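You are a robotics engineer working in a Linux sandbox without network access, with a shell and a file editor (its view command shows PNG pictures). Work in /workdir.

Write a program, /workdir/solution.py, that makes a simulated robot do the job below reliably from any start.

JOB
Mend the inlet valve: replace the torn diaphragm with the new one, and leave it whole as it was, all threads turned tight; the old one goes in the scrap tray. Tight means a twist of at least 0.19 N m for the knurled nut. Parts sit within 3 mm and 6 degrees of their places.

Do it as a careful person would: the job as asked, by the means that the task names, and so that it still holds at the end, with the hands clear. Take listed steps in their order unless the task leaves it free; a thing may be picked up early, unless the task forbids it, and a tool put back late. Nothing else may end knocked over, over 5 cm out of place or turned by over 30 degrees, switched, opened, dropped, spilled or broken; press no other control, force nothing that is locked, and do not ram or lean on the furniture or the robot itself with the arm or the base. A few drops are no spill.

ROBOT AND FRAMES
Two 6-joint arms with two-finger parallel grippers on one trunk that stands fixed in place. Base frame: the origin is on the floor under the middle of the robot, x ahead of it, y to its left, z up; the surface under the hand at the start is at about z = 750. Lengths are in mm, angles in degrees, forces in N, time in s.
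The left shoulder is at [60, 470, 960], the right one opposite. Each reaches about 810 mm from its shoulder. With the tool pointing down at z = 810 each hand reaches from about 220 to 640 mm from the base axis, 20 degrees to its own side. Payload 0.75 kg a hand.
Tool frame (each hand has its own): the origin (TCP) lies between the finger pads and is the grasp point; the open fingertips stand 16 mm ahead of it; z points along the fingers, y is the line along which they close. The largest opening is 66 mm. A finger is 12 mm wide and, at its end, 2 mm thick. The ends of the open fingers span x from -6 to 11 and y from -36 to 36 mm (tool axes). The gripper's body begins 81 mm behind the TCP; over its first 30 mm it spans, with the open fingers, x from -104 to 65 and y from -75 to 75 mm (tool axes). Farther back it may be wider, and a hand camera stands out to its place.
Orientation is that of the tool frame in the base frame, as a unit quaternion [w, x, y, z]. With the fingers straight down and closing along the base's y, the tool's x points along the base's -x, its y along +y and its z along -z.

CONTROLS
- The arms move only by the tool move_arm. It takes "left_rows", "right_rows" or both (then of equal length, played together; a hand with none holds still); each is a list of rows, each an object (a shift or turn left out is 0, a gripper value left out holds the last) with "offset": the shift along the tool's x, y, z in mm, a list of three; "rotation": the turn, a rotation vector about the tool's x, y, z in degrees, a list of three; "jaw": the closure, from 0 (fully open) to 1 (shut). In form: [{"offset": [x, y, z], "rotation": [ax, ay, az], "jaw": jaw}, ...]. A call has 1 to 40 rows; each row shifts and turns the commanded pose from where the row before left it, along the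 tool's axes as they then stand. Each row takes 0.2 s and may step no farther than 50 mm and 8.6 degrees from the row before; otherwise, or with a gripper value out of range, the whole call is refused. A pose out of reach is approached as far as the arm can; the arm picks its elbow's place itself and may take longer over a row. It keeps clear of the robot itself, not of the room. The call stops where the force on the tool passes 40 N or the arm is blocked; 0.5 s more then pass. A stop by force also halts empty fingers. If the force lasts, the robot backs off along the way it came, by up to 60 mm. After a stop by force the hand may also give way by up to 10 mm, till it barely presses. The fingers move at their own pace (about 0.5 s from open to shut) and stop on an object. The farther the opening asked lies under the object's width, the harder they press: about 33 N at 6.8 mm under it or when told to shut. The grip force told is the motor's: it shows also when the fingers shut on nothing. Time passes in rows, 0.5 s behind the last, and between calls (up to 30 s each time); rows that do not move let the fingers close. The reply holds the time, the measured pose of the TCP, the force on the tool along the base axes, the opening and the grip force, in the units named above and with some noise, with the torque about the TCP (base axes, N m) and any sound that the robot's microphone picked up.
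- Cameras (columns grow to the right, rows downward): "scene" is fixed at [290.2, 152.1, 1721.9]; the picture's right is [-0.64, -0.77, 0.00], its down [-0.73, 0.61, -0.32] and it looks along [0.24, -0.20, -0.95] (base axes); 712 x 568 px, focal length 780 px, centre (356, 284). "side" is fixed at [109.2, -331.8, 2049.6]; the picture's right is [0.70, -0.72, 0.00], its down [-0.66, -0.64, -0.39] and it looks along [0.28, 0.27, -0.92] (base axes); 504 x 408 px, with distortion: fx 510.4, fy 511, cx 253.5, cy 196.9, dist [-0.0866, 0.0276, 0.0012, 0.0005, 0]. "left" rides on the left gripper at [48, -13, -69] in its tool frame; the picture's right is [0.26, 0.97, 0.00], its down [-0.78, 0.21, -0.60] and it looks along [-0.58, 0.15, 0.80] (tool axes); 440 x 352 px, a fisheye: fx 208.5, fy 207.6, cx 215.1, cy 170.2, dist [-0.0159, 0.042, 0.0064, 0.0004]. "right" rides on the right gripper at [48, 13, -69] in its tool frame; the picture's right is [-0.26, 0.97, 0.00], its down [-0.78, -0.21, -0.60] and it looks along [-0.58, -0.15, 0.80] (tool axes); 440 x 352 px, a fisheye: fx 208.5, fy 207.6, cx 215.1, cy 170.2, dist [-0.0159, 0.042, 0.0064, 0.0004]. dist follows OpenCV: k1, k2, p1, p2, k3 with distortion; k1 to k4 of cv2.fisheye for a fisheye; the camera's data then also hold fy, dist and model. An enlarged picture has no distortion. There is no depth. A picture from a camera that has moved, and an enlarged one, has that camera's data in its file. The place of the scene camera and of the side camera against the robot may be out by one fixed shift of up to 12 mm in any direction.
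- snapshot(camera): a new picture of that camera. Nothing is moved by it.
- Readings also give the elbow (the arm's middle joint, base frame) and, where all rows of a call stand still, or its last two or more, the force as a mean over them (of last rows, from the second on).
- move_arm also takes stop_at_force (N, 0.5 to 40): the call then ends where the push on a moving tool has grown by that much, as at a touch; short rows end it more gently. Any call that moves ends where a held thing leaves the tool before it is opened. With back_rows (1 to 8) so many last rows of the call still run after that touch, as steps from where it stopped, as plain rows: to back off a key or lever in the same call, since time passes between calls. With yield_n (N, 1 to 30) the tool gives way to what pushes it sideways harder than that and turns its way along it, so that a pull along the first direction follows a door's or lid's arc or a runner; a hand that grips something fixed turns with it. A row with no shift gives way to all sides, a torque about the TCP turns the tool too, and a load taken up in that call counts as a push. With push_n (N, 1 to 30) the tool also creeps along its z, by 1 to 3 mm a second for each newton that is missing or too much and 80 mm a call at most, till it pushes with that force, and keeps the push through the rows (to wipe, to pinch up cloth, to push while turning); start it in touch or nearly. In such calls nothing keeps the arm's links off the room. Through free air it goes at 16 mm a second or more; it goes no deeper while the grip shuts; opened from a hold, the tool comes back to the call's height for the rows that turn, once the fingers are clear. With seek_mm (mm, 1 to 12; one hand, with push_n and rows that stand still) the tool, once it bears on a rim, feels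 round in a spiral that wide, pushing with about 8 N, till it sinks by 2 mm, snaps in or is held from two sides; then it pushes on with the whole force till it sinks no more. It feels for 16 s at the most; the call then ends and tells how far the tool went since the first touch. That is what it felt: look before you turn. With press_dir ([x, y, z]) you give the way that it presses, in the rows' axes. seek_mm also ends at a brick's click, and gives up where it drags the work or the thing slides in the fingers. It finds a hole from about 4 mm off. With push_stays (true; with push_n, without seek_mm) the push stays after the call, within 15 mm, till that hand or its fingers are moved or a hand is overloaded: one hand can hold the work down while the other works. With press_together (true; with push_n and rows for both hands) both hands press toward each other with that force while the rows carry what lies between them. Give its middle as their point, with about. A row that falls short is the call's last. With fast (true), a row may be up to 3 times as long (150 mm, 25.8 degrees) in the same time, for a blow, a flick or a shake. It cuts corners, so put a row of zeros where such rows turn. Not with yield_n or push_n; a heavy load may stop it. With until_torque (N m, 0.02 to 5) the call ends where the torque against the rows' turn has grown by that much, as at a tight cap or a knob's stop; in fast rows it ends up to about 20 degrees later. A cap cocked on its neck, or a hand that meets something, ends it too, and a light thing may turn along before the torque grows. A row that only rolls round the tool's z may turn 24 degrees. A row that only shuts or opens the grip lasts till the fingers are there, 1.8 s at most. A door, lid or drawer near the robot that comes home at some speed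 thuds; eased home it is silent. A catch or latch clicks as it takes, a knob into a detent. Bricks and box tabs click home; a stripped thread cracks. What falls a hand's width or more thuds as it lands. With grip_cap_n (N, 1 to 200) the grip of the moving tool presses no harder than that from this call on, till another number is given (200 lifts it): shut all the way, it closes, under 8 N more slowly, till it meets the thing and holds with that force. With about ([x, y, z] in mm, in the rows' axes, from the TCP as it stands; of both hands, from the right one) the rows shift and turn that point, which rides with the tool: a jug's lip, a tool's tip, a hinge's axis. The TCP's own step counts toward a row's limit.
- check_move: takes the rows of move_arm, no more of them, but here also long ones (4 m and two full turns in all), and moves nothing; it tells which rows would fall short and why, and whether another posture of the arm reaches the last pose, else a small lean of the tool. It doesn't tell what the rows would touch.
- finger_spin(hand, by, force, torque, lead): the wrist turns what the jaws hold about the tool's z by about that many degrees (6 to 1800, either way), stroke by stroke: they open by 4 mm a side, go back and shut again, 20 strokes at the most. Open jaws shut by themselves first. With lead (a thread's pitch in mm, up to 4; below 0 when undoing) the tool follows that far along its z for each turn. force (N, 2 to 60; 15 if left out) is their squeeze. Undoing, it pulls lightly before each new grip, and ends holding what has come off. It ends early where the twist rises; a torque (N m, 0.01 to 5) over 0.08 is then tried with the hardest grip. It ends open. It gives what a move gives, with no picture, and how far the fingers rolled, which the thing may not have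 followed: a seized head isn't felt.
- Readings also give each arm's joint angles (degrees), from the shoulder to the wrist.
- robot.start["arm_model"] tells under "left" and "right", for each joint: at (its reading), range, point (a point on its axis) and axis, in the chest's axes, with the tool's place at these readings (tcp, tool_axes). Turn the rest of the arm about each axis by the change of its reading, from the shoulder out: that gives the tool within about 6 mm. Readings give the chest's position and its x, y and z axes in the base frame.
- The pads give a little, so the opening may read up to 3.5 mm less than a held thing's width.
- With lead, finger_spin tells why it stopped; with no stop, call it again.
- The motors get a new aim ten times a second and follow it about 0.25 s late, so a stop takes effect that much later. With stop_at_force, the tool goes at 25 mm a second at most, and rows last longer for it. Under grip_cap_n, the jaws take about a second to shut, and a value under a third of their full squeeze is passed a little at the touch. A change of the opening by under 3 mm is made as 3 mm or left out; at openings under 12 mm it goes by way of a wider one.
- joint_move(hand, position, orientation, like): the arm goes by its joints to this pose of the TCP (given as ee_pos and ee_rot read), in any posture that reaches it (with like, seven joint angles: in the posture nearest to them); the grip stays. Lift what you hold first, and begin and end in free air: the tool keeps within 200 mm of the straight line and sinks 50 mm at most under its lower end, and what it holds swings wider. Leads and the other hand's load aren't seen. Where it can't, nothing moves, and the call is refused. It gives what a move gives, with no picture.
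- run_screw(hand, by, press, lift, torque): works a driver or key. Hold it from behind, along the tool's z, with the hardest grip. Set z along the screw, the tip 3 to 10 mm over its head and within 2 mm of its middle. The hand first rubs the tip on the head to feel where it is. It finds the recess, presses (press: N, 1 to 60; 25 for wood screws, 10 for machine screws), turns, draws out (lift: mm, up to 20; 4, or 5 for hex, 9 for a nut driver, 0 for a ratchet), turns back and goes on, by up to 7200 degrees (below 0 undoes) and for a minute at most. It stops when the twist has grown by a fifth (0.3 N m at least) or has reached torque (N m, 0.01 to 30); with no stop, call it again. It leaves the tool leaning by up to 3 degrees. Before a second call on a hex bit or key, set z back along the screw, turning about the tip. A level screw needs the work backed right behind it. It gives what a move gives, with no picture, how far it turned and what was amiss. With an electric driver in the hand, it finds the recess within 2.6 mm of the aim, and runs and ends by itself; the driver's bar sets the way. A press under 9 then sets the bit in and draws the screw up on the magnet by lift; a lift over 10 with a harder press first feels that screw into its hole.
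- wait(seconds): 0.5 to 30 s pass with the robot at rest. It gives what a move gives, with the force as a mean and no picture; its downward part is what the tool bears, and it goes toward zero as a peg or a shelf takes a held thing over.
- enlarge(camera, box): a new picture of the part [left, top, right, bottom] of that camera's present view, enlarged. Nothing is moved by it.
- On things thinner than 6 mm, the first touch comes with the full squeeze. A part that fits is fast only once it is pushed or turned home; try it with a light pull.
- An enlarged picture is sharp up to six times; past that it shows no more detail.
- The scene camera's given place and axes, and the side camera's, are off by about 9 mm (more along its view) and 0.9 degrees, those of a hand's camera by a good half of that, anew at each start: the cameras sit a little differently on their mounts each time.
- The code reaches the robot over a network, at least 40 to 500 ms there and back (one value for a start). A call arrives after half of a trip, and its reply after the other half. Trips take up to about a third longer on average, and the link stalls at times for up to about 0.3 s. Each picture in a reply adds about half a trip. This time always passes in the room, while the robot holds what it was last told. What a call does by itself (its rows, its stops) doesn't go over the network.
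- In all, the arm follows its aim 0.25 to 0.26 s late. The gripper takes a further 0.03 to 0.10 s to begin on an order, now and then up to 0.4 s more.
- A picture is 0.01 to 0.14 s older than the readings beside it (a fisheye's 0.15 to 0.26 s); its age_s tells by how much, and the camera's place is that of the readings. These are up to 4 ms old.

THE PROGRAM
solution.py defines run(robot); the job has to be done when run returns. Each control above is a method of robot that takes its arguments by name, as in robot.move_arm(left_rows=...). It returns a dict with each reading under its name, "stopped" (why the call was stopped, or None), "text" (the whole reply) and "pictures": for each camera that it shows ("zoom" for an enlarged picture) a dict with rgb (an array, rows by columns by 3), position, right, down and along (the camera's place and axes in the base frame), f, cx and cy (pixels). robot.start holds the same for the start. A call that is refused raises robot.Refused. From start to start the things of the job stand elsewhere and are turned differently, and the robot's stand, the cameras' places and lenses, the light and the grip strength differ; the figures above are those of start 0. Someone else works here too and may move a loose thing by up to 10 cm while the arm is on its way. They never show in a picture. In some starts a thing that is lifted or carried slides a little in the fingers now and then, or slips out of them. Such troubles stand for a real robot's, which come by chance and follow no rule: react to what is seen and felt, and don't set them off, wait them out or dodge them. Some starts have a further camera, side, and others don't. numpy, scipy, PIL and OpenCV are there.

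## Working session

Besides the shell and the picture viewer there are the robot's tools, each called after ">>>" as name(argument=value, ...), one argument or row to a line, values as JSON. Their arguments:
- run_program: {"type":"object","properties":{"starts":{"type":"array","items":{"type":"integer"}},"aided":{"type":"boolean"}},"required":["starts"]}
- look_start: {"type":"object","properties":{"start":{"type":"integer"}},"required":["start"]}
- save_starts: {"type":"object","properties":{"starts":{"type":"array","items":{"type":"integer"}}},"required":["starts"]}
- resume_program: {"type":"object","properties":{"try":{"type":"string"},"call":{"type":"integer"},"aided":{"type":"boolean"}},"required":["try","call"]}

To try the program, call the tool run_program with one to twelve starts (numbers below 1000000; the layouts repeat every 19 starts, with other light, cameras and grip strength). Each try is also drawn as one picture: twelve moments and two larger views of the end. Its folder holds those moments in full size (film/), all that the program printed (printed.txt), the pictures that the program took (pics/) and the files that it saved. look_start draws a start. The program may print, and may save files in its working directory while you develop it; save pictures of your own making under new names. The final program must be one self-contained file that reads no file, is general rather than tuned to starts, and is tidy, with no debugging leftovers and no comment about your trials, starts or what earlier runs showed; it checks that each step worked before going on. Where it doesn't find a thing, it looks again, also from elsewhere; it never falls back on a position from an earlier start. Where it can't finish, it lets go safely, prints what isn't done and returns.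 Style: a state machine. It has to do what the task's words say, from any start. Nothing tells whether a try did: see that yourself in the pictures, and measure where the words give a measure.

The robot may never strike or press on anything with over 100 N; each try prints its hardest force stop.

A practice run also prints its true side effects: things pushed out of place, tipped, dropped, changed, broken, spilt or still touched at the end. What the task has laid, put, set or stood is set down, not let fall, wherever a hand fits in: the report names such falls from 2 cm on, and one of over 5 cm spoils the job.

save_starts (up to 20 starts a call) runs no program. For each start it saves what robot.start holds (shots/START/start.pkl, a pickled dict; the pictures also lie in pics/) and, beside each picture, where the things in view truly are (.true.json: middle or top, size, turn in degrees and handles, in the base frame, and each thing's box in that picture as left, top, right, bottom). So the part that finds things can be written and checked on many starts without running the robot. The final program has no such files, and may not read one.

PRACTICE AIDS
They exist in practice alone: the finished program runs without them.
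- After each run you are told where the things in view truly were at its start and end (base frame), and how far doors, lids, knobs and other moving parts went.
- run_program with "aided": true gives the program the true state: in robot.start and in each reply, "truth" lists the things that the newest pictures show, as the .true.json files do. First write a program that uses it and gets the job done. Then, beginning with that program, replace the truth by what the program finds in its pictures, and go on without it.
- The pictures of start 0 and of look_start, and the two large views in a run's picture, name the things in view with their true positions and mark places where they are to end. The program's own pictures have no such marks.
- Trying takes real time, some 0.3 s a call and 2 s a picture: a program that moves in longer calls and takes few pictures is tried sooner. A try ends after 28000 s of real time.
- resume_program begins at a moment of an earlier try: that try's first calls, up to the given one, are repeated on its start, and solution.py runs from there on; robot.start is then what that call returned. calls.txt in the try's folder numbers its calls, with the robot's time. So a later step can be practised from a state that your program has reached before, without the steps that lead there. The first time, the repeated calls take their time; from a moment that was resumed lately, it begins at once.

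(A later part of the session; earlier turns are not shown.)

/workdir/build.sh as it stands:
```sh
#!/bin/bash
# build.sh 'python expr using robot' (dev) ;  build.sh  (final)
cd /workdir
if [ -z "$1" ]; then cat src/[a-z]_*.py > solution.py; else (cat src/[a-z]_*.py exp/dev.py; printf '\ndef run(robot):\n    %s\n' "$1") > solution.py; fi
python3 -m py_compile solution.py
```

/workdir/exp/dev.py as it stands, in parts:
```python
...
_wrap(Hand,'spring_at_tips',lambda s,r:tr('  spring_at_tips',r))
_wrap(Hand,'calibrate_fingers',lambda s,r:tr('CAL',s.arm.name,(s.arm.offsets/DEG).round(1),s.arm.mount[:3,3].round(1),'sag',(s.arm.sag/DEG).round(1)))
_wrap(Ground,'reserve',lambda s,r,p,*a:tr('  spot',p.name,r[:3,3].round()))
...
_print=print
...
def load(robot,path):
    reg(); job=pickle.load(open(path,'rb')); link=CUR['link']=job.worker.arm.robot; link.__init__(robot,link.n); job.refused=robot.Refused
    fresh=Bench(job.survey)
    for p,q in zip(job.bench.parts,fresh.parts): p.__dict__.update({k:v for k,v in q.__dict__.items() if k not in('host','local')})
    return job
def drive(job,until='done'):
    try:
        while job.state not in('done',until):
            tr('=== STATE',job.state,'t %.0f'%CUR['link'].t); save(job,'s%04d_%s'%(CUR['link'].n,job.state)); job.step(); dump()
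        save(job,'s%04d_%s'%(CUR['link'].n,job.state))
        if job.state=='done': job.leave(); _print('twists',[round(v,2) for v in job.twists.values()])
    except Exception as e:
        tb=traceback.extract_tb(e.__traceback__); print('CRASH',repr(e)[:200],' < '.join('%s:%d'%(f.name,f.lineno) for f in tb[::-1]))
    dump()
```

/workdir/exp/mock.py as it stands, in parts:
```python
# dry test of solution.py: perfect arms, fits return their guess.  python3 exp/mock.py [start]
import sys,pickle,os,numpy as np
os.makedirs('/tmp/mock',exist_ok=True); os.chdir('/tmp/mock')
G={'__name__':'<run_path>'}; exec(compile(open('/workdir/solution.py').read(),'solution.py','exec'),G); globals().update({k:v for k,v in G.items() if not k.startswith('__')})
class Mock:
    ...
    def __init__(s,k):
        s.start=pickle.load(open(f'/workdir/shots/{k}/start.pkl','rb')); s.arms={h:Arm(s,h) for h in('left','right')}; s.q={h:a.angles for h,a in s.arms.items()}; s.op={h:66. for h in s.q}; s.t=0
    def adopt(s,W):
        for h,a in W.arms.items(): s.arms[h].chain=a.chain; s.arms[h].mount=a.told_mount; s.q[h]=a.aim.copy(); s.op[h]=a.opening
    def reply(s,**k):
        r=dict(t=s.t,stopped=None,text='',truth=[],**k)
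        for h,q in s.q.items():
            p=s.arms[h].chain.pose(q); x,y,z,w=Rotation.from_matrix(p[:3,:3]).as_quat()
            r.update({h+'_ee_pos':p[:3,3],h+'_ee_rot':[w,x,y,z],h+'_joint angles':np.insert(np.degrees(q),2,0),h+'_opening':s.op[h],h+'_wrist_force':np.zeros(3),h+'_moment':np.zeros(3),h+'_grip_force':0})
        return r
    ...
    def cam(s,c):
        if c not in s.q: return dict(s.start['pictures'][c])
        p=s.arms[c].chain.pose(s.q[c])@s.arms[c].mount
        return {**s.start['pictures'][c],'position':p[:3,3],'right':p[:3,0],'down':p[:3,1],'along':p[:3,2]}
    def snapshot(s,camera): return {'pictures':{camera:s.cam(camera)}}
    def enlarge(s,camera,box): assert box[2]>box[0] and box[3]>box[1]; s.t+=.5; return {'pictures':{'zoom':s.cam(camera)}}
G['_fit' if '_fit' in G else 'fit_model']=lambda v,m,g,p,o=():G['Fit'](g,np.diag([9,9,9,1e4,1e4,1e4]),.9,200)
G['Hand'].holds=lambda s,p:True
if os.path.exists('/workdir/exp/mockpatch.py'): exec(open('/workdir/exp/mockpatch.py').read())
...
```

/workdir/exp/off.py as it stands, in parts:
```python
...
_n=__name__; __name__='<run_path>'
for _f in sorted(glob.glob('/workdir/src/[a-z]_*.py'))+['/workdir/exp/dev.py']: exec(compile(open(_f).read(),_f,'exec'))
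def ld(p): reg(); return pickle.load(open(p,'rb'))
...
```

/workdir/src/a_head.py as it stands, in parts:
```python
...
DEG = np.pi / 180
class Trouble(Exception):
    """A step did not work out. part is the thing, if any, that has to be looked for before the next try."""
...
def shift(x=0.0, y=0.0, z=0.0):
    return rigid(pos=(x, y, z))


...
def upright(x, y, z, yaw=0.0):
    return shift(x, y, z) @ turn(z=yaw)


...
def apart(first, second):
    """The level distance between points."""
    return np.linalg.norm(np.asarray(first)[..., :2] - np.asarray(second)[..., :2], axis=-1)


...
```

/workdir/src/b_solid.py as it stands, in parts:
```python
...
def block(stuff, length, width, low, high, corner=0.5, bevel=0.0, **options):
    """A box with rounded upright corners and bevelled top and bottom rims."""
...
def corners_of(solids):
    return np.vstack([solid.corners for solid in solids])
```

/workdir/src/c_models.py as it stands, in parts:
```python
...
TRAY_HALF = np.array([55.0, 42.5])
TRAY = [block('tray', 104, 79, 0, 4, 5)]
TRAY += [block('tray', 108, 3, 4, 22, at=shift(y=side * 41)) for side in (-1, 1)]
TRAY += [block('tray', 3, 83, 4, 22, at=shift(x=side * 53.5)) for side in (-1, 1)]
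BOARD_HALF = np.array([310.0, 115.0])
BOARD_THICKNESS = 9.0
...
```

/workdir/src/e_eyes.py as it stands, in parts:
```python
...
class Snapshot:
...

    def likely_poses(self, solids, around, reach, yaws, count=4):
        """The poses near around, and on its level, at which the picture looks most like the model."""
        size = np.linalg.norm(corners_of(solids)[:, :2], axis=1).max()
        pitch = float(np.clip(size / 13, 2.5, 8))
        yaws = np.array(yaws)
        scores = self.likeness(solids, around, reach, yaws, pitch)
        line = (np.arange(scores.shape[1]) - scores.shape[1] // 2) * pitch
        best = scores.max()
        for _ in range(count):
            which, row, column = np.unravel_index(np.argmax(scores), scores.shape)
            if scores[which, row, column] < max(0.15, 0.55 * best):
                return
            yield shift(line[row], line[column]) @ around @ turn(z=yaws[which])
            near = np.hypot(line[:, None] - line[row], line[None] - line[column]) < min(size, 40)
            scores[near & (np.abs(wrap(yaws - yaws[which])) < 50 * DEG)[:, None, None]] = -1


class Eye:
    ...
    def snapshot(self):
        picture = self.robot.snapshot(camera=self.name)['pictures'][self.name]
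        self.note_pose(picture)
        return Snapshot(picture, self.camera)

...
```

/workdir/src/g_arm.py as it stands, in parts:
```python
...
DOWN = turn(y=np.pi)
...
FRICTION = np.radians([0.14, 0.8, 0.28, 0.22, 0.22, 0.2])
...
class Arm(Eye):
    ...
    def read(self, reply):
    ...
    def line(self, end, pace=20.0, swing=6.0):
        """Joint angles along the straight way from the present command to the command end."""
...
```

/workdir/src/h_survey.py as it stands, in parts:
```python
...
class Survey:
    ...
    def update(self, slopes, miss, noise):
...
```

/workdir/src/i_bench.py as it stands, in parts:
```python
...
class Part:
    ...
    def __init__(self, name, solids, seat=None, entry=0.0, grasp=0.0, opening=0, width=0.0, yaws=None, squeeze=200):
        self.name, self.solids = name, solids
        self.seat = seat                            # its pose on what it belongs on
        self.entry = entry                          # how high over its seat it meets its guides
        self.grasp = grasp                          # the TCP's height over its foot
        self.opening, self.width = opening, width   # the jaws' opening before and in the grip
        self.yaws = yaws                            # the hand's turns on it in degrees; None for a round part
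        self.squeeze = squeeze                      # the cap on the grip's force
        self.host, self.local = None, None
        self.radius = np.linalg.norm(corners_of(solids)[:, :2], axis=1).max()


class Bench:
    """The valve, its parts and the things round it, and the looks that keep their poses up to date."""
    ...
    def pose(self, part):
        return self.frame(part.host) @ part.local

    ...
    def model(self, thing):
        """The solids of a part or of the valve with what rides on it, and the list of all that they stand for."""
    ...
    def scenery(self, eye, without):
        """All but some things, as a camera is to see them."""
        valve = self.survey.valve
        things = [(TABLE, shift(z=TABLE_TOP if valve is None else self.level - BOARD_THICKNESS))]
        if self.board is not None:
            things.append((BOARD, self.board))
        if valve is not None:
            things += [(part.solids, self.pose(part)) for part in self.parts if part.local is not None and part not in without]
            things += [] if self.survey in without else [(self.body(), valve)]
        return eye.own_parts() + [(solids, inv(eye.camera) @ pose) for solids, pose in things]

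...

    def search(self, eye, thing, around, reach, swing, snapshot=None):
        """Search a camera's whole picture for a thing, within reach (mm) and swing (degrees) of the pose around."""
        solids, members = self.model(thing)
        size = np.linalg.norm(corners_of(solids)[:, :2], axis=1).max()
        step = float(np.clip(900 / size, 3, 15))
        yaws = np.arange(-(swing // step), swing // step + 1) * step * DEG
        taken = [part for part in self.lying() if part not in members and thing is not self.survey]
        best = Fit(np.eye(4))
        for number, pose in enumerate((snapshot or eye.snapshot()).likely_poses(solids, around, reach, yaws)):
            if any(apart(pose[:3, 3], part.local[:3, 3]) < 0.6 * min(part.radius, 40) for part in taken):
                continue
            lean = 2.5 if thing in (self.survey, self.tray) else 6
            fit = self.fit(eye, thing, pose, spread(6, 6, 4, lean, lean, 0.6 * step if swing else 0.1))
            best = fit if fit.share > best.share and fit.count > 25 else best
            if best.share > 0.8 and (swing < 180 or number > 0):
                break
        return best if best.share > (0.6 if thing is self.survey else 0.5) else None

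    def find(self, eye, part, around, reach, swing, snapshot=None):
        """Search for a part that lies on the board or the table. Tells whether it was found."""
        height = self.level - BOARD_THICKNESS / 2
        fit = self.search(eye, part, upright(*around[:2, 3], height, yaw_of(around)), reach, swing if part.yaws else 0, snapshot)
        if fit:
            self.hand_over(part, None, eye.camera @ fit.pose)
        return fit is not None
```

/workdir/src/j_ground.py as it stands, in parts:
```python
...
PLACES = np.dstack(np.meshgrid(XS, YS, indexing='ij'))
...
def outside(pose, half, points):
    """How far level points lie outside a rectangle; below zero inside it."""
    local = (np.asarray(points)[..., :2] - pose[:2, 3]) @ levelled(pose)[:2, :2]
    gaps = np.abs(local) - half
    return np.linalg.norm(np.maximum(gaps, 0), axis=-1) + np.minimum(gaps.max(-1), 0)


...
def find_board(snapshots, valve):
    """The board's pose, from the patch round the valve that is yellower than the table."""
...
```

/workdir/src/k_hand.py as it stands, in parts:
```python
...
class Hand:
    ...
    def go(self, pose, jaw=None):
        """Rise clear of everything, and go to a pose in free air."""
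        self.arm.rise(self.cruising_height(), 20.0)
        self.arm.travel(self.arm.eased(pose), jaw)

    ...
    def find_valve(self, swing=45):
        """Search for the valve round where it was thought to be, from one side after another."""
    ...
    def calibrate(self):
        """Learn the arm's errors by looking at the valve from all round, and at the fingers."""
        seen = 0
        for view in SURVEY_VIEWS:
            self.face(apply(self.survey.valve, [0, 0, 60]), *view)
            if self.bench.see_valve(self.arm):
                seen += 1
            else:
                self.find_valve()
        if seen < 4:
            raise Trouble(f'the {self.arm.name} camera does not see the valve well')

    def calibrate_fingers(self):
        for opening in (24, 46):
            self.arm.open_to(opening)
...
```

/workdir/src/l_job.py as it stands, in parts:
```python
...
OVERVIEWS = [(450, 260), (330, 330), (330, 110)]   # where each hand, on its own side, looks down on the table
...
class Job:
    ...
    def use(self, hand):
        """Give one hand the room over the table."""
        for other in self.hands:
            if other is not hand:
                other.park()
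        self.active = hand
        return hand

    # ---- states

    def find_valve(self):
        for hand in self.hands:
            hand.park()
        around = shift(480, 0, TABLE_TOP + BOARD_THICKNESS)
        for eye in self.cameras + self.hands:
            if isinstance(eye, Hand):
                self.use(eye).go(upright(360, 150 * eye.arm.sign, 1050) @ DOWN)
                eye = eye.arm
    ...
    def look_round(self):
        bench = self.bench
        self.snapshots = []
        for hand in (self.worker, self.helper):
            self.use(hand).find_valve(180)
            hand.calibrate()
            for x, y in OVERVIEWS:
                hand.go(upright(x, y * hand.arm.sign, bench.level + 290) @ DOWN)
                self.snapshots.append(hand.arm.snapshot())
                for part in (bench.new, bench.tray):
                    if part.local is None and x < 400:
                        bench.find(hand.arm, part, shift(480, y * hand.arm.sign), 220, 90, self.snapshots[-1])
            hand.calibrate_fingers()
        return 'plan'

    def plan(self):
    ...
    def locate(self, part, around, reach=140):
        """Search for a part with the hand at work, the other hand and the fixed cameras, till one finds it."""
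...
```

View /tmp/o.png

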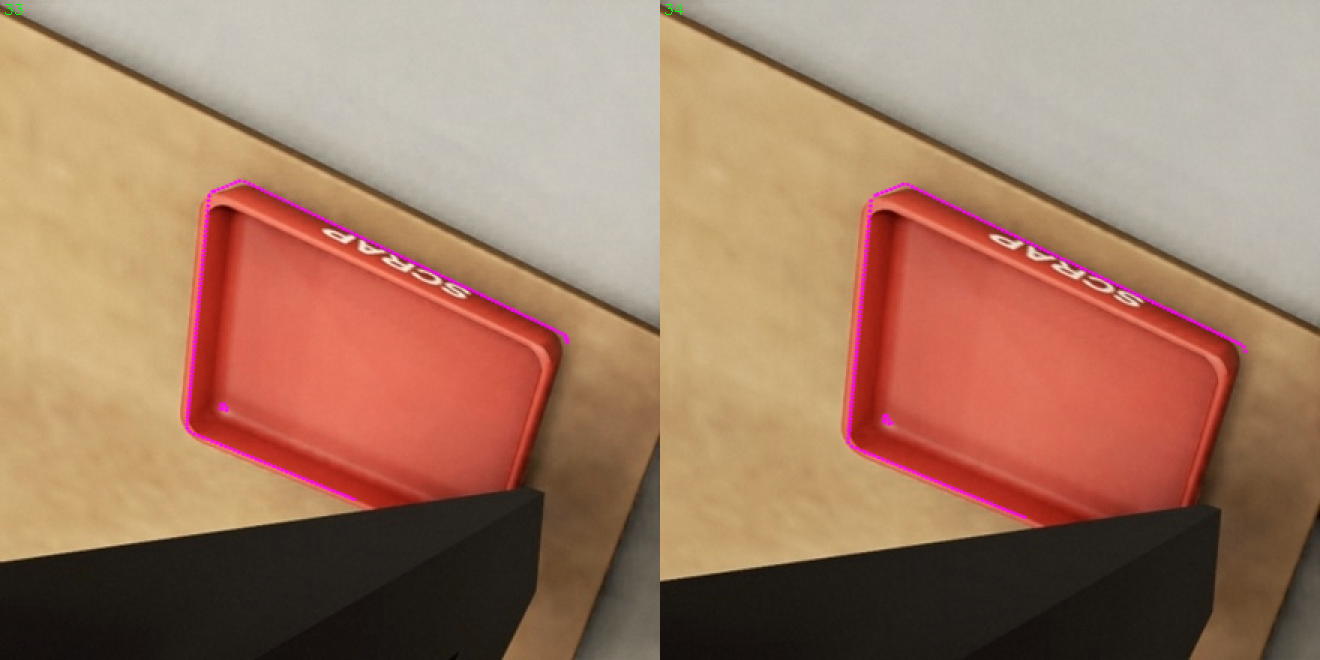

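```bash
cd /workdir && python3 - <<'E'
def sub(f,a,b,n=1):
    s=open(f).read(); assert s.count(a)>=1,(f,a); assert n!=1 or s.count(a)==1,(f,a,s.count(a)); open(f,'w').write(s.replace(a,b))
sub('src/e_eyes.py','''        """The poses near around, and on its level, at which the picture looks most like the model."""
        size = np.linalg.norm(corners_of(solids)[:, :2], axis=1).max()
        pitch = float(np.clip(size / 13, 2.5, 8))
        yaws = np.array(yaws)
''','''        """The scores and poses, on the level of around and within reach (mm) and swing (degrees) of it, of the best matches."""
        size = radius_of(solids)
        pitch, step = float(np.clip(size / 13, 2.5, 8)), float(np.clip(900 / size, 3, 15))
        yaws = np.arange(-(swing // step), swing // step + 1) * step * DEG
''')
sub('src/e_eyes.py','def likely_poses(self, solids, around, reach, yaws, count=4):','def likely_poses(self, solids, around, reach, swing, count=4):')
sub('src/e_eyes.py','yield shift(line[row]','yield scores[which, row, column], shift(line[row]')
sub('src/b_solid.py','''    return np.vstack([solid.corners for solid in solids])
''','''    return np.vstack([solid.corners for solid in solids])


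def radius_of(solids):
    return np.linalg.norm(corners_of(solids)[:, :2], axis=1).max()
''')
sub('src/i_bench.py','np.linalg.norm(corners_of(solids)[:, :2], axis=1).max()\n\n\nclass Bench','radius_of(solids)\n\n\nclass Bench')
sub('src/i_bench.py','''        size = np.linalg.norm(corners_of(solids)[:, :2], axis=1).max()
        step = float(np.clip(900 / size, 3, 15))
        yaws = np.arange(-(swing // step), swing // step + 1) * step * DEG
''','')
sub('src/i_bench.py','for number, pose in enumerate((snapshot or eye.snapshot()).likely_poses(solids, around, reach, yaws)):','for number, (_, pose) in enumerate(eye.snapshot().likely_poses(solids, around, reach, swing)):')
sub('src/i_bench.py','0.6 * step if swing else 0.1','7 if swing else 0.1')
sub('src/i_bench.py','def search(self, eye, thing, around, reach, swing, snapshot=None):','def search(self, eye, thing, around, reach, swing):')
sub('src/i_bench.py','def find(self, eye, part, around, reach, swing, snapshot=None):','def find(self, eye, part, around, reach, swing):')
sub('src/i_bench.py','swing if part.yaws else 0, snapshot)','swing if part.yaws else 0)')
sub('src/l_job.py','''        bench = self.bench
        self.snapshots = []
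        for hand in (self.worker, self.helper):
            self.use(hand).find_valve(180)
            hand.calibrate()
            for x, y in OVERVIEWS:
                hand.go(upright(x, y * hand.arm.sign, bench.level + 290) @ DOWN)
                self.snapshots.append(hand.arm.snapshot())
                for part in (bench.new, bench.tray):
                    if part.local is None and x < 400:
                        bench.find(hand.arm, part, shift(480, y * hand.arm.sign), 220, 90, self.snapshots[-1])
            hand.calibrate_fingers()
        return 'plan'
''','''        for hand in (self.worker, self.helper):
            self.use(hand).find_valve(180)
            hand.calibrate()
        self.snapshots = []
        for hand in (self.helper, self.worker):
            for x, y in OVERVIEWS:
                self.use(hand).go(upright(x, y * hand.arm.sign, self.bench.level + 290) @ DOWN)
                self.snapshots.append(hand.arm.snapshot())
        return 'plan'
''')
sub('src/l_job.py','''        for part in (bench.new, bench.tray):
            if part.local is None:
                self.locate(part, bench.board, 340)
''','''        for part in (bench.tray, bench.new):
            matches = [match for snapshot in self.snapshots
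                       for match in snapshot.likely_poses(part.solids, bench.board, 380, 20 if part.yaws else 0, 1)]
            around = max(matches, key=lambda match: match[0], default=(0, bench.board))[1]
            self.use(self.nearest(around))
            self.locate(part, around)
''')
sub('src/l_job.py','''    # ---- states
''','''    def nearest(self, pose):
        return min(self.hands, key=lambda hand: apart(hand.arm.chain.shoulder, pose[:3, 3]))

    # ---- states
''')
sub('src/k_hand.py','''            raise Trouble(f'the {self.arm.name} camera does not see the valve well')

    def calibrate_fingers(self):
''','''            raise Trouble(f'the {self.arm.name} camera does not see the valve well')
''')
sub('exp/dev.py',"'calibrate_fingers'","'calibrate'")
sub('src/c_models.py','''TRAY = [block('tray', 104, 79, 0, 4, 5)]
TRAY += [block('tray', 108, 3, 4, 22, at=shift(y=side * 41)) for side in (-1, 1)]
TRAY += [block('tray', 3, 83, 4, 22, at=shift(x=side * 53.5)) for side in (-1, 1)]
''','''TRAY = [block('tray', 110, 85, 0, 22, 6)]
TRAY_FLOOR = [block('tray', 130, 105, 0, 4)]
''')
sub('src/i_bench.py','''            things += [(part.solids, self.pose(part)) for part in self.parts if part.local is not None and part not in without]
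''','''            things += [(TRAY_FLOOR if part is self.tray else part.solids, self.pose(part))
                       for part in self.parts if part.local is not None and part not in without]
''')
E
cat > exp/sub.py <<'E'
def sub(f,a,b,n=1):
    f='/workdir/'+f; s=open(f).read(); assert s.count(a)>=1,(f,a); assert n!=1 or s.count(a)==1,(f,a,s.count(a)); open(f,'w').write(s.replace(a,b))
E
python3 -W ignore - <<'E'
exec(open('/workdir/exp/off.py').read())
class L: n=0
CUR['link']=L
for run in ('037_start4','037_start0'):
    job=ld(glob.glob(f'/workdir/runs/{run}/s*_plan.pkl')[0]); b=job.bench; b.board=find_board(job.snapshots,job.survey.valve)
    for solids,sw in ((TRAY,20),(b.new.solids,0)):
        t=time.time()
        for s in job.snapshots:
            _print([(round(float(sc),2),p[:2,3].round().tolist()) for sc,p in s.likely_poses(solids,b.board,380,sw,2)])
        _print(time.time()-t)
E
```

```text
[(0.22, [455.0, 134.0]), (0.2, [502.0, -78.0])]
[(0.3, [440.0, -78.0]), (0.28, [414.0, 129.0])]
[(0.77, [419.0, 180.0]), (0.45, [425.0, 222.0])]
[(0.68, [430.0, 180.0])]
[(0.68, [430.0, 175.0])]
[(0.78, [435.0, 175.0])]
0.7163794040679932
[(0.61, [400.0, -224.0])]
[(0.69, [400.0, -224.0])]
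[(0.64, [398.0, -226.0])]
[(0.41, [448.0, -44.0]), (0.28, [400.0, -41.0])]
[(0.43, [453.0, -46.0]), (0.37, [393.0, -49.0])]
[(0.73, [405.0, -239.0])]
1.7126283645629883
[(0.62, [448.0, 127.0]), (0.4, [448.0, 86.0])]
[(0.57, [448.0, 127.0])]
[(0.75, [443.0, 138.0]), (0.49, [438.0, 179.0])]
[(0.81, [458.0, 132.0])]
[(0.73, [453.0, 132.0]), (0.42, [458.0, 91.0])]
[(0.82, [453.0, 132.0])]
0.740769624710083
[(0.55, [483.0, -344.0]), (0.34, [525.0, -44.0])]
[(0.69, [483.0, -344.0]), (0.39, [515.0, -44.0])]
[(0.36, [563.0, -101.0]), (0.3, [523.0, -46.0])]
[(0.41, [533.0, -64.0]), (0.4, [593.0, -86.0])]
[(0.43, [533.0, -64.0]), (0.32, [575.0, -149.0])]
[(0.63, [488.0, -349.0]), (0.36, [490.0, -169.0])]
1.8346173763275146
```

```bash
cd /workdir && python3 - <<'E'
s=open('exp/mock.py').read()
a=s.index('    def adopt'); b=s.index('    def reply')
s=s[:a]+s[b:]
s=s[:s.index("G['_fit' if")]+'''G['_fit']=lambda v,m,g,p,o=():G['Fit'](g,np.diag([9,9,9,1e4,1e4,1e4]),.9,200)
G['Hand'].holds=lambda s,p:True
G['Hand'].spring_at_tips=lambda s:False
import glob,json
def truth(k):
    out={}
    for f in glob.glob(f'/workdir/shots/{k}/pics/*.true.json'):
        j=json.load(open(f))
        for t in j if isinstance(j,list) else j['things']:
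            if 'centre' in t: out[t['name']]=upright(*t['centre'][:2],759,t['yaw']*DEG)
    return out
def likely(s,solids,around,reach,swing,count=4):
    n='scrap tray' if solids[0].stuff=='tray' else 'new diaphragm' if solids[0].stuff=='blue' else 'inlet valve body'
    yield .8,T[n]
G['Snapshot'].likely_poses=likely
G['find_board']=lambda sn,v:T['inlet valve parts board']
def ground(s,bench,sn):
    s.bench=bench; gaps=outside(bench.board,BOARD_HALF,PLACES); s.floor=bench.level-9*(gaps>0); s.spots={}
    s.room=np.minimum(np.abs(gaps),np.minimum(PLACES[...,0]-200,640-PLACES[...,0]))
G['Ground'].__init__=ground
_r=Mock.reply
def reply(s,**k):
    r=_r(s,**k)
    for h in s.q:
        r[h+'_moment']=np.array([0,0,.35])
        if s.op[h]==0: r[h+'_opening']=55.
    return r
Mock.reply=reply
for k in sys.argv[1:] or [4]:
    T=truth(k); M=Mock(k); G['TRACE'].clear(); G['run'](M); _print('mock',k,'t %.0f'%M.t,'calls',G['CUR']['link'].n)
'''
s=s.replace("globals().update({k:v for k,v in G.items() if not k.startswith('__')})","_print=print; globals().update({k:v for k,v in G.items() if not k.startswith('__') and k!='_print'})")
s=s.replace("def enlarge(s,camera,box): assert box[2]>box[0] and box[3]>box[1]; s.t+=.5; return {'pictures':{'zoom':s.cam(camera)}}","def enlarge(s,camera,box): assert box[2]>box[0] and box[3]>box[1]; s.t+=.5; c=s.cam(camera); return {'pictures':{'zoom':{**c,'rgb':c['rgb'][:40,:40]}}}")
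s=s.replace("G['Hand'].holds","G['save']=lambda *a:0; G['dump']=lambda:open('trace.txt','w').write('\\n'.join(G['TRACE']))\nG['Hand'].holds")
open('exp/mock.py','w').write(s)
E
./build.sh "drive(begin(robot))" && time python3 exp/mock.py 4 0
```

```text
take_off_nuts: the hand does not get down to a nut @114
take_off_nuts: the hand does not get down to a nut @150
take_off_nuts: the hand does not get down to a nut @202
take_off_nuts: the hand does not get down to a nut @220
take_off_nuts: the hand does not get down to a nut @239
Not done: the job stops at take_off_nuts, and the steps after it are left undone. @239
twists []
mock 4 t 373 calls 245
take_off_nuts: the hand does not get down to a nut @156
take_off_nuts: the hand does not get down to a nut @206
take_off_nuts: the hand does not get down to a nut @256
take_off_nuts: the hand does not get down to a nut @306
take_off_nuts: the hand does not get down to a nut @356
Not done: the job stops at take_off_nuts, and the steps after it are left undone. @356
twists []
mock 0 t 488 calls 362
real	0m7.774s
user	0m7.037s
sys	0m0.397s
```

```bash
cd /workdir && python3 - <<'E'
s=open('exp/mock.py').read()
s=s.replace("s.op={h:66. for h in s.q}; s.t=0","s.op={h:66. for h in s.q}; s.t=0; s.a={h:q.copy() for h,q in s.q.items()}")
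s=s.replace("        for h,q in s.q.items():\n            p=","        for h,q in s.q.items():\n            q=q-np.radians([0,-.6,-.2,0,0,0]); q=s.a[h]=np.clip(s.a[h],q-FRICTION,q+FRICTION)\n            p=")
s=s.replace("p=s.arms[c].chain.pose(s.q[c])@","p=s.arms[c].chain.pose(s.a[c])@")
open('exp/mock.py','w').write(s)
E
time python3 exp/mock.py 4 0; tail -30 /tmp/mock/trace.txt
```

```text
move_plunger: the plunger does not sit right @364
move_plunger: the plunger does not sit right @409
move_plunger: the plunger does not sit right @454
move_plunger: the plunger does not sit right @499
move_plunger: the plunger does not sit right @544
Not done: the job stops at move_plunger, and the steps after it are left undone. @544
twists []
mock 4 t 796 calls 546
move_plunger: the plunger does not sit right @392
move_plunger: the plunger does not sit right @465
move_plunger: the plunger does not sit right @538
move_plunger: the plunger does not sit right @611
move_plunger: the plunger does not sit right @684
Not done: the job stops at move_plunger, and the steps after it are left undone. @684
twists []
mock 0 t 921 calls 686
 644   shove [-10.  -8.   9.] [ 487.7 -187.8  795.2] [0. 0. 0.] yaw -109.0
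 645   shove [-10.  -8.  10.] [ 485.4 -189.7  797.2] [0. 0. 0.] yaw -108.9
 646   shove [-11.  -8.  11.] [ 483.2 -191.5  799.5] [0. 0. 0.] yaw -108.8
 648   jaw 66.0 66.0
 651   see#303 r valve 0.90 n200 [0. 0. 0. 0. 0. 0.]
 651   dragged [-1.6  1.2  0.   0.   0.   1.7]
 651 PICK right plunger t 877
 656   see#304 r new diaphragm 0.90 n200 [0. 0. 0. 0. 0. 0.]
 658   see#305 r new diaphragm 0.90 n200 [0. 0. 0. 0. 0. 0.]
 659   settle [ 0. -0. -0.]
 660   jaw 0 55.0
 663   see#306 r plunger@hand 0.90 n200 [0. 0. 0. 0. 0. 0.]
 663 PICK right plunger t 892
 663 INSERT right plunger t 892
 668   see#307 r new diaphragm 0.90 n200 [0. 0. 0. 0. 0. 0.]
 669   settle [-0.  0.  0.]
 670   see#308 r new diaphragm 0.90 n200 [0. 0. 0. 0. 0. 0.]
 671   see#309 r plunger@hand 0.90 n200 [0. 0. 0. 0. 0. 0.]
 672   poise [-0.  0.] up 4.0 elbow 100
 673   dip lag 0.0 F 0.0
 674   sink left 0.0 [-0. -0.] F 0.0
 676   jaw 26 26.0
 678   see#310 r new diaphragm 0.90 n200 [0. 0. 0. 0. 0. 0.]
 679   see#311 r plunger 0.90 n200 [0. 0. 0. 0. 0. 0.]
 679   sits False [ -0.  -0.  -5.  -0.   0. 180.]
 683   see#312 r new diaphragm 0.90 n200 [0. 0. 0. 0. 0. 0.]
 684   see#313 r plunger 0.90 n200 [0. 0. 0. 0. 0. 0.]
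 684   sits False [ -0.  -0.  -5.  -0.   0. 180.]
 684 PRINT move_plunger: the plunger does not sit right
 684 PRINT Not done: the job stops at move_plunger, and the steps after it are left undone.
real	0m20.667s
user	0m18.046s
sys	0m1.036s
```

```bash
cd /workdir && sed -i "s/^G\['Hand'\].spring_at_tips=.*/&; G['Hand'].sits=lambda s,p:True/" exp/mock.py && time (python3 exp/mock.py 0 1 2 3 4 5 6 7 8 > /tmp/m1.txt 2>&1 & python3 exp/mock.py 9 10 11 12 13 14 15 16 17 18 > /tmp/m2.txt 2>&1; wait); cat /tmp/m1.txt /tmp/m2.txt | cut -c1-220 | uniq -w 50
```

```text
twists [np.float64(0.18), np.float64(0.18)]
mock 0 t 1060 calls 731
Traceback (most recent call last):
  File "/workdir/exp/mock.py", line 63, in <module>
    T=truth(k); M=Mock(k); G['TRACE'].clear(); G['run'](M); _print('mock',k,'t %.0f'%M.t,'calls',G['CUR']['link'].n)
  File "/workdir/exp/mock.py", line 43, in truth
    if 'centre' in t: out[t['name']]=upright(*t['centre'][:2],759,t['yaw']*DEG)
                                                                  ~^^^^^^^
KeyError: 'yaw'
twists [np.float64(0.18), np.float64(0.18)]
mock 9 t 1110 calls 772
twists [np.float64(0.18), np.float64(0.18)]
mock 10 t 1123 calls 773
twists [np.float64(0.18), np.float64(0.18)]
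mock 11 t 1159 calls 790
twists [np.float64(0.18), np.float64(0.18)]
mock 12 t 1118 calls 760
twists [np.float64(0.18), np.float64(0.18)]
mock 13 t 1114 calls 770
twists [np.float64(0.18), np.float64(0.18)]
mock 14 t 1177 calls 820
twists [np.float64(0.18), np.float64(0.18)]
mock 15 t 1046 calls 707
twists [np.float64(0.18), np.float64(0.18)]
mock 16 t 1194 calls 816
twists [np.float64(0.18), np.float64(0.18)]
mock 17 t 1061 calls 733
twists [np.float64(0.18), np.float64(0.18)]
mock 18 t 1123 calls 764
real	1m56.821s
user	1m56.352s
sys	0m5.954s
```

```bash
cd /workdir && sed -i "s/if 'centre' in t: out/if 'centre' in t and 'yaw' in t: out/" exp/mock.py && sed -i 's/\[round(v,2) for v in job.twists/[round(float(v),2) for v in job.twists/' exp/dev.py && ./build.sh "drive(begin(robot))"
```

```text
(no output)
```

>>> run_program(
  starts=[4,0,7],
  aided=true,
)

```text
start 4: the program ran to its end; ended at 1297 s after 974 calls; force stops 0; side effects: none; picture: runs/038_start4/film.png
truly, at the start (base frame, mm): inlet valve body middle [428.0, -96.0, 816.0], turned -89.0 degrees; new diaphragm middle [411.0, -233.0, 770.0], turned -100.0 degrees; valve bonnet middle [428.0, -96.0, 832.0], turned -89.0 degrees; spacer ring middle [428.0, -96.0, 819.0], turned -89.0 degrees; solenoid coil middle [416.0, -96.0, 839.0], turned -89.0 degrees; yoke plate middle [428.0, -96.0, 857.0], turned -89.0 degrees; coil plug middle [393.0, -97.0, 842.0], turned -89.0 degrees; knurled nut middle [427.0, -58.0, 869.0], turned -89.0 degrees; knurled nut middle [429.0, -134.0, 869.0], turned -89.0 degrees; inlet scrap top [435.0, 186.0, 763.0], turned -100.0 degrees; scrap tray middle [435.0, 186.0, 770.0], turned -100.0 degrees; inlet valve parts board middle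 [456.0, -36.0, 754.0], turned -100.0 degrees
truly, at the end (base frame, mm): inlet valve body middle [460.0, -135.0, 816.0], turned -84.0 degrees; new diaphragm middle [459.0, -135.0, 800.0], turned 21.0 degrees; valve bonnet middle [460.0, -135.0, 832.0], turned -84.0 degrees; spacer ring middle [459.0, -135.0, 819.0], turned -84.0 degrees; solenoid coil middle [449.0, -136.0, 839.0], turned -85.0 degrees; yoke plate middle [460.0, -134.0, 857.0], turned -84.0 degrees; coil plug middle [425.0, -138.0, 842.0], turned -85.0 degrees; knurled nut middle [456.0, -97.0, 869.0], turned -133.0 degrees; knurled nut middle [464.0, -173.0, 869.0], turned -152.0 degrees; inlet scrap top [433.0, 188.0, 763.0], turned -100.0 degrees; scrap tray middle [433.0, 188.0, 770.0], turned -100.0 degrees; teal napkin middle [619.0, -506.0, 769.0], its own corners [[691.0, -514.0, 752.0], [665.0, -587.0, 751.0], [624.0, -536.0, 799.0], [642.0, -422.0, 751.0]], 26% lying open; green shorts middle [702.0, 478.0, 781.0], its own corners (two of the hem, then the upper outer ends) [[743.0, 525.0, 751.0], [636.0, 505.0, 751.0], [624.0, 494.0, 784.0], [699.0, 584.0, 752.0]], the middle of its top edge [622.0, 444.0, 807.0], 22% lying open
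build_up: the valve is not where it was @535
put_back: the valve is not where it was @937
recovering: row 1 steps farther than a row can; nothing moved @938
Not done: a nut stands high over its seat. @972
twists [0.18, 0.33]

start 0: the program ran to its end; ended at 1280 s after 906 calls; force stops 0; side effects: none; picture: runs/038_start0/film.png
truly, at the start (base frame, mm): inlet valve body middle [527.0, -127.0, 816.0], turned -110.0 degrees; new diaphragm middle [475.0, -358.0, 770.0], turned -3.0 degrees; valve bonnet middle [527.0, -127.0, 832.0], turned -110.0 degrees; solenoid coil middle [516.0, -123.0, 839.0], turned -110.0 degrees; yoke plate middle [527.0, -127.0, 857.0], turned -110.0 degrees; coil plug middle [494.0, -114.0, 842.0], turned -110.0 degrees; knurled nut middle [540.0, -91.0, 869.0], turned -110.0 degrees; knurled nut middle [514.0, -162.0, 869.0], turned -110.0 degrees; inlet scrap top [448.0, 134.0, 763.0], turned -89.0 degrees; scrap tray middle [448.0, 134.0, 770.0], turned -89.0 degrees; inlet valve parts board middle [510.0, -80.0, 754.0], turned -89.0 degrees
truly, at the end (base frame, mm): inlet valve body middle [526.0, -129.0, 816.0], turned -112.0 degrees; new diaphragm middle [526.0, -128.0, 800.0], turned 79.0 degrees; valve bonnet middle [527.0, -129.0, 832.0], turned -112.0 degrees; spacer ring middle [526.0, -129.0, 819.0], turned -112.0 degrees; solenoid coil middle [516.0, -125.0, 839.0], turned -112.0 degrees; yoke plate middle [527.0, -129.0, 857.0], turned -112.0 degrees; coil plug middle [495.0, -116.0, 842.0], turned -112.0 degrees; knurled nut middle [541.0, -94.0, 869.0], turned -156.0 degrees; knurled nut middle [512.0, -164.0, 869.0], turned -162.0 degrees; torn diaphragm middle [449.0, 133.0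, 774.0], turned -91.0 degrees; inlet scrap top [447.0, 134.0, 763.0], turned -89.0 degrees; teal napkin middle [620.0, -555.0, 769.0], its own corners [[691.0, -563.0, 752.0], [665.0, -637.0, 751.0], [624.0, -586.0, 799.0], [642.0, -472.0, 751.0]], 26% lying open; scrap tray middle [447.0, 134.0, 770.0], turned -89.0 degrees; green shorts middle [702.0, 429.0, 781.0], its own corners (two of the hem, then the upper outer ends) [[742.0, 475.0, 751.0], [636.0, 456.0, 751.0], [624.0, 444.0, 784.0], [699.0, 534.0, 752.0]], the middle of its top edge [622.0, 394.0, 807.0], 22% lying open
twists [0.35, 0.35]

start 7: the program ran to its end; ended at 579 s after 393 calls; force stops 0; side effects: inlet nut1 on the floor; picture: runs/038_start7/film.png
truly, at the start (base frame, mm): inlet valve body middle [457.0, 55.0, 816.0], turned -91.0 degrees; new diaphragm middle [411.0, -187.0, 770.0], turned 10.0 degrees; valve bonnet middle [457.0, 55.0, 832.0], turned -91.0 degrees; spacer ring middle [457.0, 55.0, 819.0], turned -91.0 degrees; solenoid coil middle [446.0, 56.0, 839.0], turned -91.0 degrees; yoke plate middle [457.0, 55.0, 857.0], turned -91.0 degrees; coil plug middle [422.0, 56.0, 842.0], turned -91.0 degrees; knurled nut middle [458.0, 93.0, 869.0], turned -91.0 degrees; knurled nut middle [457.0, 17.0, 869.0], turned -91.0 degrees; inlet scrap top [423.0, 244.0, 763.0], turned -93.0 degrees; scrap tray middle [423.0, 244.0, 770.0], turned -93.0 degrees; inlet valve parts board middle [470.0, 25.0, 754.0], turned -93.0 degrees
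truly, at the end (base frame, mm): inlet valve body middle [431.0, 78.0, 816.0], turned -96.0 degrees; new diaphragm middle [283.0, 41.0, 761.0], turned 44.0 degrees; valve bonnet middle [431.0, 78.0, 832.0], turned -96.0 degrees; spacer ring middle [431.0, 78.0, 819.0], turned -96.0 degrees; solenoid coil middle [420.0, 79.0, 839.0], turned -96.0 degrees; yoke plate middle [431.0, 78.0, 858.0], turned -95.0 degrees; coil plug middle [397.0, 81.0, 842.0], turned -96.0 degrees; knurled nut middle [531.0, 283.0, 766.0], turned 86.0 degrees; knurled nut middle [-60.0, -1517.0, 12.0], turned -96.0 degrees; inlet scrap top [423.0, 244.0, 763.0], turned -93.0 degrees; scrap tray middle [423.0, 244.0, 770.0], turned -93.0 degrees; teal napkin middle [620.0, -455.0, 769.0], its own corners [[691.0, -463.0, 752.0], [665.0, -537.0, 751.0], [624.0, -486.0, 799.0], [642.0, -372.0, 751.0]], 26% lying open; green shorts middle [702.0, 529.0, 781.0], its own corners (two of the hem, then the upper outer ends) [[742.0, 575.0, 751.0], [636.0, 556.0, 751.0], [624.0, 544.0, 784.0], [699.0, 634.0, 752.0]], the middle of its top edge [622.0, 494.0, 807.0], 22% lying open
take_off_nuts: the grip on a nut is 0.0 mm wide @321
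take_off_nuts: the grip on a nut is 5.2 mm wide @340
take_off_nuts: the grip on a nut is 4.9 mm wide @354
take_off_nuts: the grip on a nut is 0.0 mm wide @371
take_off_nuts: the grip on a nut is 0.0 mm wide @387
Not done: the job stops at take_off_nuts, and the steps after it are left undone. @387
twists []
```

```bash
cd /workdir
awk '$1>=108 && $1<=325' runs/038_start7/trace.txt | cut -c1-110
```

```text
 108   see#30 r new diaphragm 0.83 n309 [ 0.9  0.9 -1.9 -0.1 -0.2  0. ]
 110   see#31 r new diaphragm 0.76 n264 [ 0.1  0.2 -0.4  0.1  0.1 -0. ]
 118   settle [0.4 1.2 0.6]
 119   jaw 0 14.0
 122   see#32 r new diaphragm@hand 0.27 n89 [ 0.1 -0.9  0.5 -0.  -0.  -0. ]
 122   see#33 r new diaphragm@hand 0.29 n97 [ 0.  -0.6  1.3 -0.3 -0.2  0. ]
 122 SET_DOWN right new diaphragm t 177
 127   see#34 r new diaphragm@hand 0.31 n102 [ 0.2 -1.1 -0.7 -0.2 -0.2  0. ]
 127   see#35 r new diaphragm@hand 0.36 n119 [ 0.4 -0.5  1.  -0.3 -0.2  0. ]
 129   settle [-0.3  1.7  1.9]
 131   sink left 2.4 [0.3 0.1] F 4.5
 132   sink left 6.3 [0.8 0.6] F 9.7
 134   jaw 30 30.1
 136   see#36 r new diaphragm 0.85 n337 [-0.2  0.5  1.9  0.7  0.1  0. ]
 139 DRAG [452.  55. 754.] [427.  80. 754.]
 142   settle [0.3 0.9 0.2]
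 143   see#37 l valve 0.79 n382 [ 0.1  0.4 -0.7 -0.  -0.1 -0. ]
 144   settle [-0.2 -0.6  0.1]
 145   see#38 l valve 0.70 n330 [ 0.3 -0.5 -0.5 -0.  -0.  -0. ]
 145   see#39 l valve 0.71 n337 [ 0.4 -0.6 -0.7 -0.  -0.  -0. ]
 146   settle [ 0.6 -0.7 -2.4]
 147   see#40 l valve 0.64 n237 [ 0.9  0.2  0.4 -0.   0.1 -0. ]
 147   see#41 l valve 0.63 n233 [ 1.   0.1  0.3 -0.   0.1 -0.1]
 148   settle [ 0.1 -1.4  0.3]
 149   jaw 0 56.0
 150   shove [-7.  7.  2.] [452.8  95.2 796.5] [ 8. -7.  0.] yaw 89.4
 151   shove [-9.  9.  3.] [452.7  95.3 796.6] [ 3. -4. -3.] yaw 89.3
 152   shove [-10.  10.   2.] [452.7  95.3 796.5] [ 14. -12.   0.] yaw 89.3
 153   shove [-12.  12.   3.] [452.6  95.4 796.6] [ 11. -10.   0.] yaw 89.3
 154   shove [-14.  14.   4.] [452.6  95.4 796.6] [ 12. -11.  -1.] yaw 89.3
 155   shove [-15.  15.   5.] [452.5  95.5 796.6] [ 24. -21.  -0.] yaw 89.3
 156   shove [-17.  17.   5.] [451.6  96.3 796.7] [ 24. -22.  -0.] yaw 89.2
 157   shove [-18.  18.   6.] [448.7  99.6 796.7] [ 16. -13.  -0.] yaw 86.0
 158   shove [-17.  19.   7.] [448.3 100.  796.8] [ 23. -22.   0.] yaw 86.2
 159   shove [-19.  20.   8.] [447.1 100.7 796.6] [ 18. -16.   0.] yaw 86.3
 160   shove [-20.  22.   8.] [445.3 102.7 796.9] [ 24. -21.  -0.] yaw 86.4
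 161   shove [-20.  22.   9.] [443.1 105.1 796.7] [ 23. -22.   0.] yaw 86.5
 162   shove [-21.  22.  10.] [441.6 106.6 796.6] [ 24. -20.  -1.] yaw 86.5
 163   shove [-21.  22.  10.] [439.3 109.  796.8] [ 23. -20.   0.] yaw 86.3
 164   shove [-21.  22.  11.] [434.6 113.8 797. ] [ 17. -14.  -0.] yaw 84.7
 165   shove [-18.  22.  12.] [431.3 118.5 797. ] [ 15. -16.  -0.] yaw 83.3
 167   jaw 66.0 65.8
 170   see#42 l valve 0.71 n319 [ 1.9  0.5  1.1 -0.2  0.   0.4]
 170   dragged [ 1.9  0.2 -0.1 -0.  -0.1 -5.6]
 170   spot torn diaphragm [284. 124. 745.]
 170   spot bonnet [280. 224. 745.]
 170   spot yoke [480. 424. 745.]
 170   spot coil [376. 432. 745.]
 170   spot knurled nut [524. 284. 754.]
 170   spot knurled nut [324. 312. 745.]
 170 === STATE take_off_nuts t 234
 170 SPIN left knurled nut t 234
 174   see#43 l valve 0.91 n415 [-0.3 -0.1 -0.2  0.1 -0.  -0.4]
 174   see#44 l knurled nut 0.72 n29 [-0.   0.  -0.3 -0.  -0.  -0. ]
 174   height -0.3 count 0.0
 175   settle [ 0.4  0.3 -1. ]
 179   settle [-0.5  0.3 -0.6]
 180   jaw 0 23.8
 181   roll 159 lag 0.8 Mz 0.00 op 23.8
 184   see#45 l valve 0.88 n327 [-0.4 -0.7  0.2  0.1  0.1 -0.8]
 184   see#46 l knurled nut 0.61 n30 [-0.   0.  -0.2 -0.  -0.  -0. ]
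 184   height 0.7 count 0.9
 185   settle [-0.2  0.3 -0. ]
 186   jaw 0 24.1
 187   roll 160 lag 0.3 Mz 0.02 op 24.1
 190   see#47 l valve 0.88 n325 [ 0.4  0.1  0.1  0.1 -0.   0. ]
 190   see#48 l knurled nut 0.57 n29 [-0.1 -0.  -0.3 -0.  -0.   0. ]
 190   height 1.5 count 1.8
 190   settle [0.1 0.7 0.3]
 191   jaw 0 24.1
 192   roll 160 lag 0.5 Mz -0.01 op 24.1
 195   see#49 l valve 0.87 n316 [-0.2  0.1  0.3  0.1  0.   0.1]
 195   see#50 l knurled nut 0.57 n29 [-0.1 -0.  -0.1  0.  -0.  -0. ]
 195   height 2.6 count 2.7
 197   settle [-0.6  0.1 -1. ]
 198   jaw 0 23.8
 199   roll 159 lag 0.6 Mz -0.06 op 23.8
 202   see#51 l valve 0.90 n345 [-0.2  0.3 -0.3  0.1  0.  -0.3]
 202   see#52 l knurled nut 0.58 n30 [ 0.   0.  -0.2 -0.  -0.  -0. ]
 202   height 3.3 count 3.6
 204   settle [-0.4 -0.4  0.6]
 205   jaw 0 24.1
 206   roll 159 lag 0.6 Mz 0.00 op 24.1
 209   see#53 l valve 0.92 n345 [-0.4 -0.9 -0.1 -0.   0.1 -0.6]
 209   see#54 l knurled nut 0.80 n40 [-0.   0.  -0.2 -0.  -0.  -0. ]
 209   height 4.3 count 4.4
 210   settle [ 0.3 -0.4 -0.1]
 211   jaw 0 23.8
 212   roll 159 lag 0.7 Mz -0.06 op 23.8
 215   see#55 l valve 0.91 n363 [ 0.1  0.3  0.2  0.1  0.  -0.5]
 215   see#56 l knurled nut 0.69 n37 [-0.   0.  -0.2  0.  -0.  -0. ]
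 215   height 5.1 count 5.3
 217   settle [0.1 0.4 0.7]
 218   jaw 0 23.8
 219   roll 160 lag 0.3 Mz 0.01 op 23.8
 222   see#57 l valve 0.88 n330 [-0.   0.2 -0.3  0.   0.   0.6]
 222   see#58 l knurled nut 0.67 n34 [ 0.   0.  -0.7 -0.   0.   0. ]
 222   height 5.3 count 6.0
 224   settle [-0.5 -0.4  0.1]
 225   jaw 0 24.1
 226   roll 159 lag 0.5 Mz -0.03 op 24.1
 229   see#59 l valve 0.89 n338 [-0.2 -0.4  0.2 -0.   0.   0.1]
 229   see#60 l knurled nut 0.70 n35 [-0.1  0.  -0.   0.  -0.  -0. ]
 229   height 6.0 count 6.0
 230   settle [ 0.1  0.7 -1.1]
 231   jaw 0 23.8
 232   roll -20 lag -0.0 Mz 0.02 op 23.8
 233 PICK left knurled nut t 334
 237   see#61 l valve 0.91 n318 [-0.2  1.7 -0.2  0.   0.2  1.5]
 239   see#62 l valve 0.92 n330 [ 0.3  0.1 -0.5  0.   0.1 -0. ]
 241   settle [-0.7 -0.4  0.3]
 242   jaw 0 24.1
 245   see#63 l knurled nut@hand 0.63 n126 [-0.2 -0.5 -0.1 -0.1  0.1  0.1]
 245   spot knurled nut [524. 284. 754.]
 245 SET_DOWN left knurled nut t 346
 250   see#64 l knurled nut@hand 0.67 n135 [-0.1 -0.7 -0.6 -0.2  0.1  0.1]
 251   settle [-0.3  0.3  0.2]
 253   sink left 1.9 [ 0.3 -0.3] F 6.2
 254   sink left 5.4 [ 2.2 -0.9] F 12.1
 256   jaw 38 38.1
 258   see#65 l knurled nut 0.88 n156 [-0.1 -0.4  1.6 -0.1 -0.1  0. ]
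 258 SPIN left knurled nut t 361
 262   see#66 l valve 0.91 n341 [ 0.4 -0.6 -0.1  0.   0.  -0.1]
 262   see#67 l knurled nut 0.78 n36 [ 0.  -0.   0.1  0.   0.  -0. ]
 262   height 0.1 count 0.0
 264   settle [-2.1  2.2 -3. ]
 265   settle [ 0.1 -0.   0.5]
 266   jaw 0 23.8
 267   roll 159 lag 0.8 Mz -0.08 op 23.8
 270   see#68 l valve 0.84 n259 [ 0.   2.  -0.1 -0.4 -0.1 -2. ]
 270   see#69 l knurled nut 0.49 n24 [ 0.  -0.   0.6  0.   0.   0. ]
 270   height 1.5 count 0.9
 274   settle [-0.1 -0.2 -0.7]
 275   jaw 0 23.8
 276   roll 159 lag 0.6 Mz -0.03 op 23.8
 279   see#70 l valve 0.85 n276 [ 0.8 -0.2 -0.1 -0.3 -0.1  0.6]
 279   see#71 l knurled nut 0.58 n29 [-0.  -0.   0.9  0.  -0.  -0. ]
 279   height 2.6 count 1.8
 279   settle [ 0.   0.7 -0.9]
 280   jaw 0 24.1
 281   roll 160 lag 0.5 Mz 0.02 op 24.1
 284   see#72 l valve 0.80 n244 [-1.  -2.4 -0.3 -0.3  0.3  1.2]
 284   see#73 l knurled nut 0.57 n28 [ 0.1 -0.1  0.8  0.   0.  -0. ]
 284   height 3.5 count 2.7
 285   settle [ 0.6 -0.2  0.2]
 286   jaw 0 23.8
 287   roll 159 lag 0.8 Mz -0.03 op 23.8
 290   see#74 l valve 0.84 n274 [-0.4 -0.1  0.3 -0.1  0.3  0.5]
 290   see#75 l knurled nut 0.63 n32 [ 0.  -0.   1.1  0.   0.   0. ]
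 290   height 4.7 count 3.6
 293   settle [-0.2  0.6 -0.7]
 294   jaw 0 23.8
 295   roll 159 lag 0.6 Mz -0.03 op 23.8
 298   see#76 l valve 0.83 n273 [ 0.1  0.7  0.4 -0.1  0.1 -1.5]
 298   see#77 l knurled nut 0.63 n32 [ 0.  -0.1  0.9  0.  -0.  -0. ]
 298   height 5.4 count 4.4
 298   settle [-0.1  0.   1.5]
 299   jaw 0 24.1
 300   roll 160 lag 0.3 Mz 0.01 op 24.1
 303   see#78 l valve 0.83 n261 [-0.2 -0.2 -0.1 -0.1  0.2  0.6]
 303   see#79 l knurled nut 0.67 n34 [-0.  -0.1  1.   0.   0.   0. ]
 303   height 6.4 count 5.3
 304   settle [ 0.3 -0.2  0.2]
 305   jaw 0 23.8
 306   roll 160 lag 0.4 Mz 0.00 op 23.8
 309   see#80 l valve 0.86 n279 [ 0.6 -0.7  0.2 -0.2 -0.  -0.6]
 309   see#81 l knurled nut 0.71 n37 [ 0.1 -0.   0.8  0.   0.  -0. ]
 309   height 6.8 count 6.0
 310   settle [-0.1  0.1 -1. ]
 311   jaw 0 24.1
 312   roll 160 lag 0.2 Mz 0.00 op 24.1
 318   see#82 l valve 0.83 n288 [ 0.2 -0.5 -0.1  0.3 -0.3  2.1]
 318   see#83 l knurled nut 0.09 n4 [-0.   0.1 -2.3 -0.  -0.   0. ]
 318   height None count 6.0
 319   settle [-0.2  0.3  1.4]
 320   settle [ 0.2 -0.3 -1.3]
 321   jaw 0 0.0
 321 PRINT take_off_nuts: the grip on a nut is 0.0 mm wide
 321 RECOVER None
 323   jaw 26 25.9
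```

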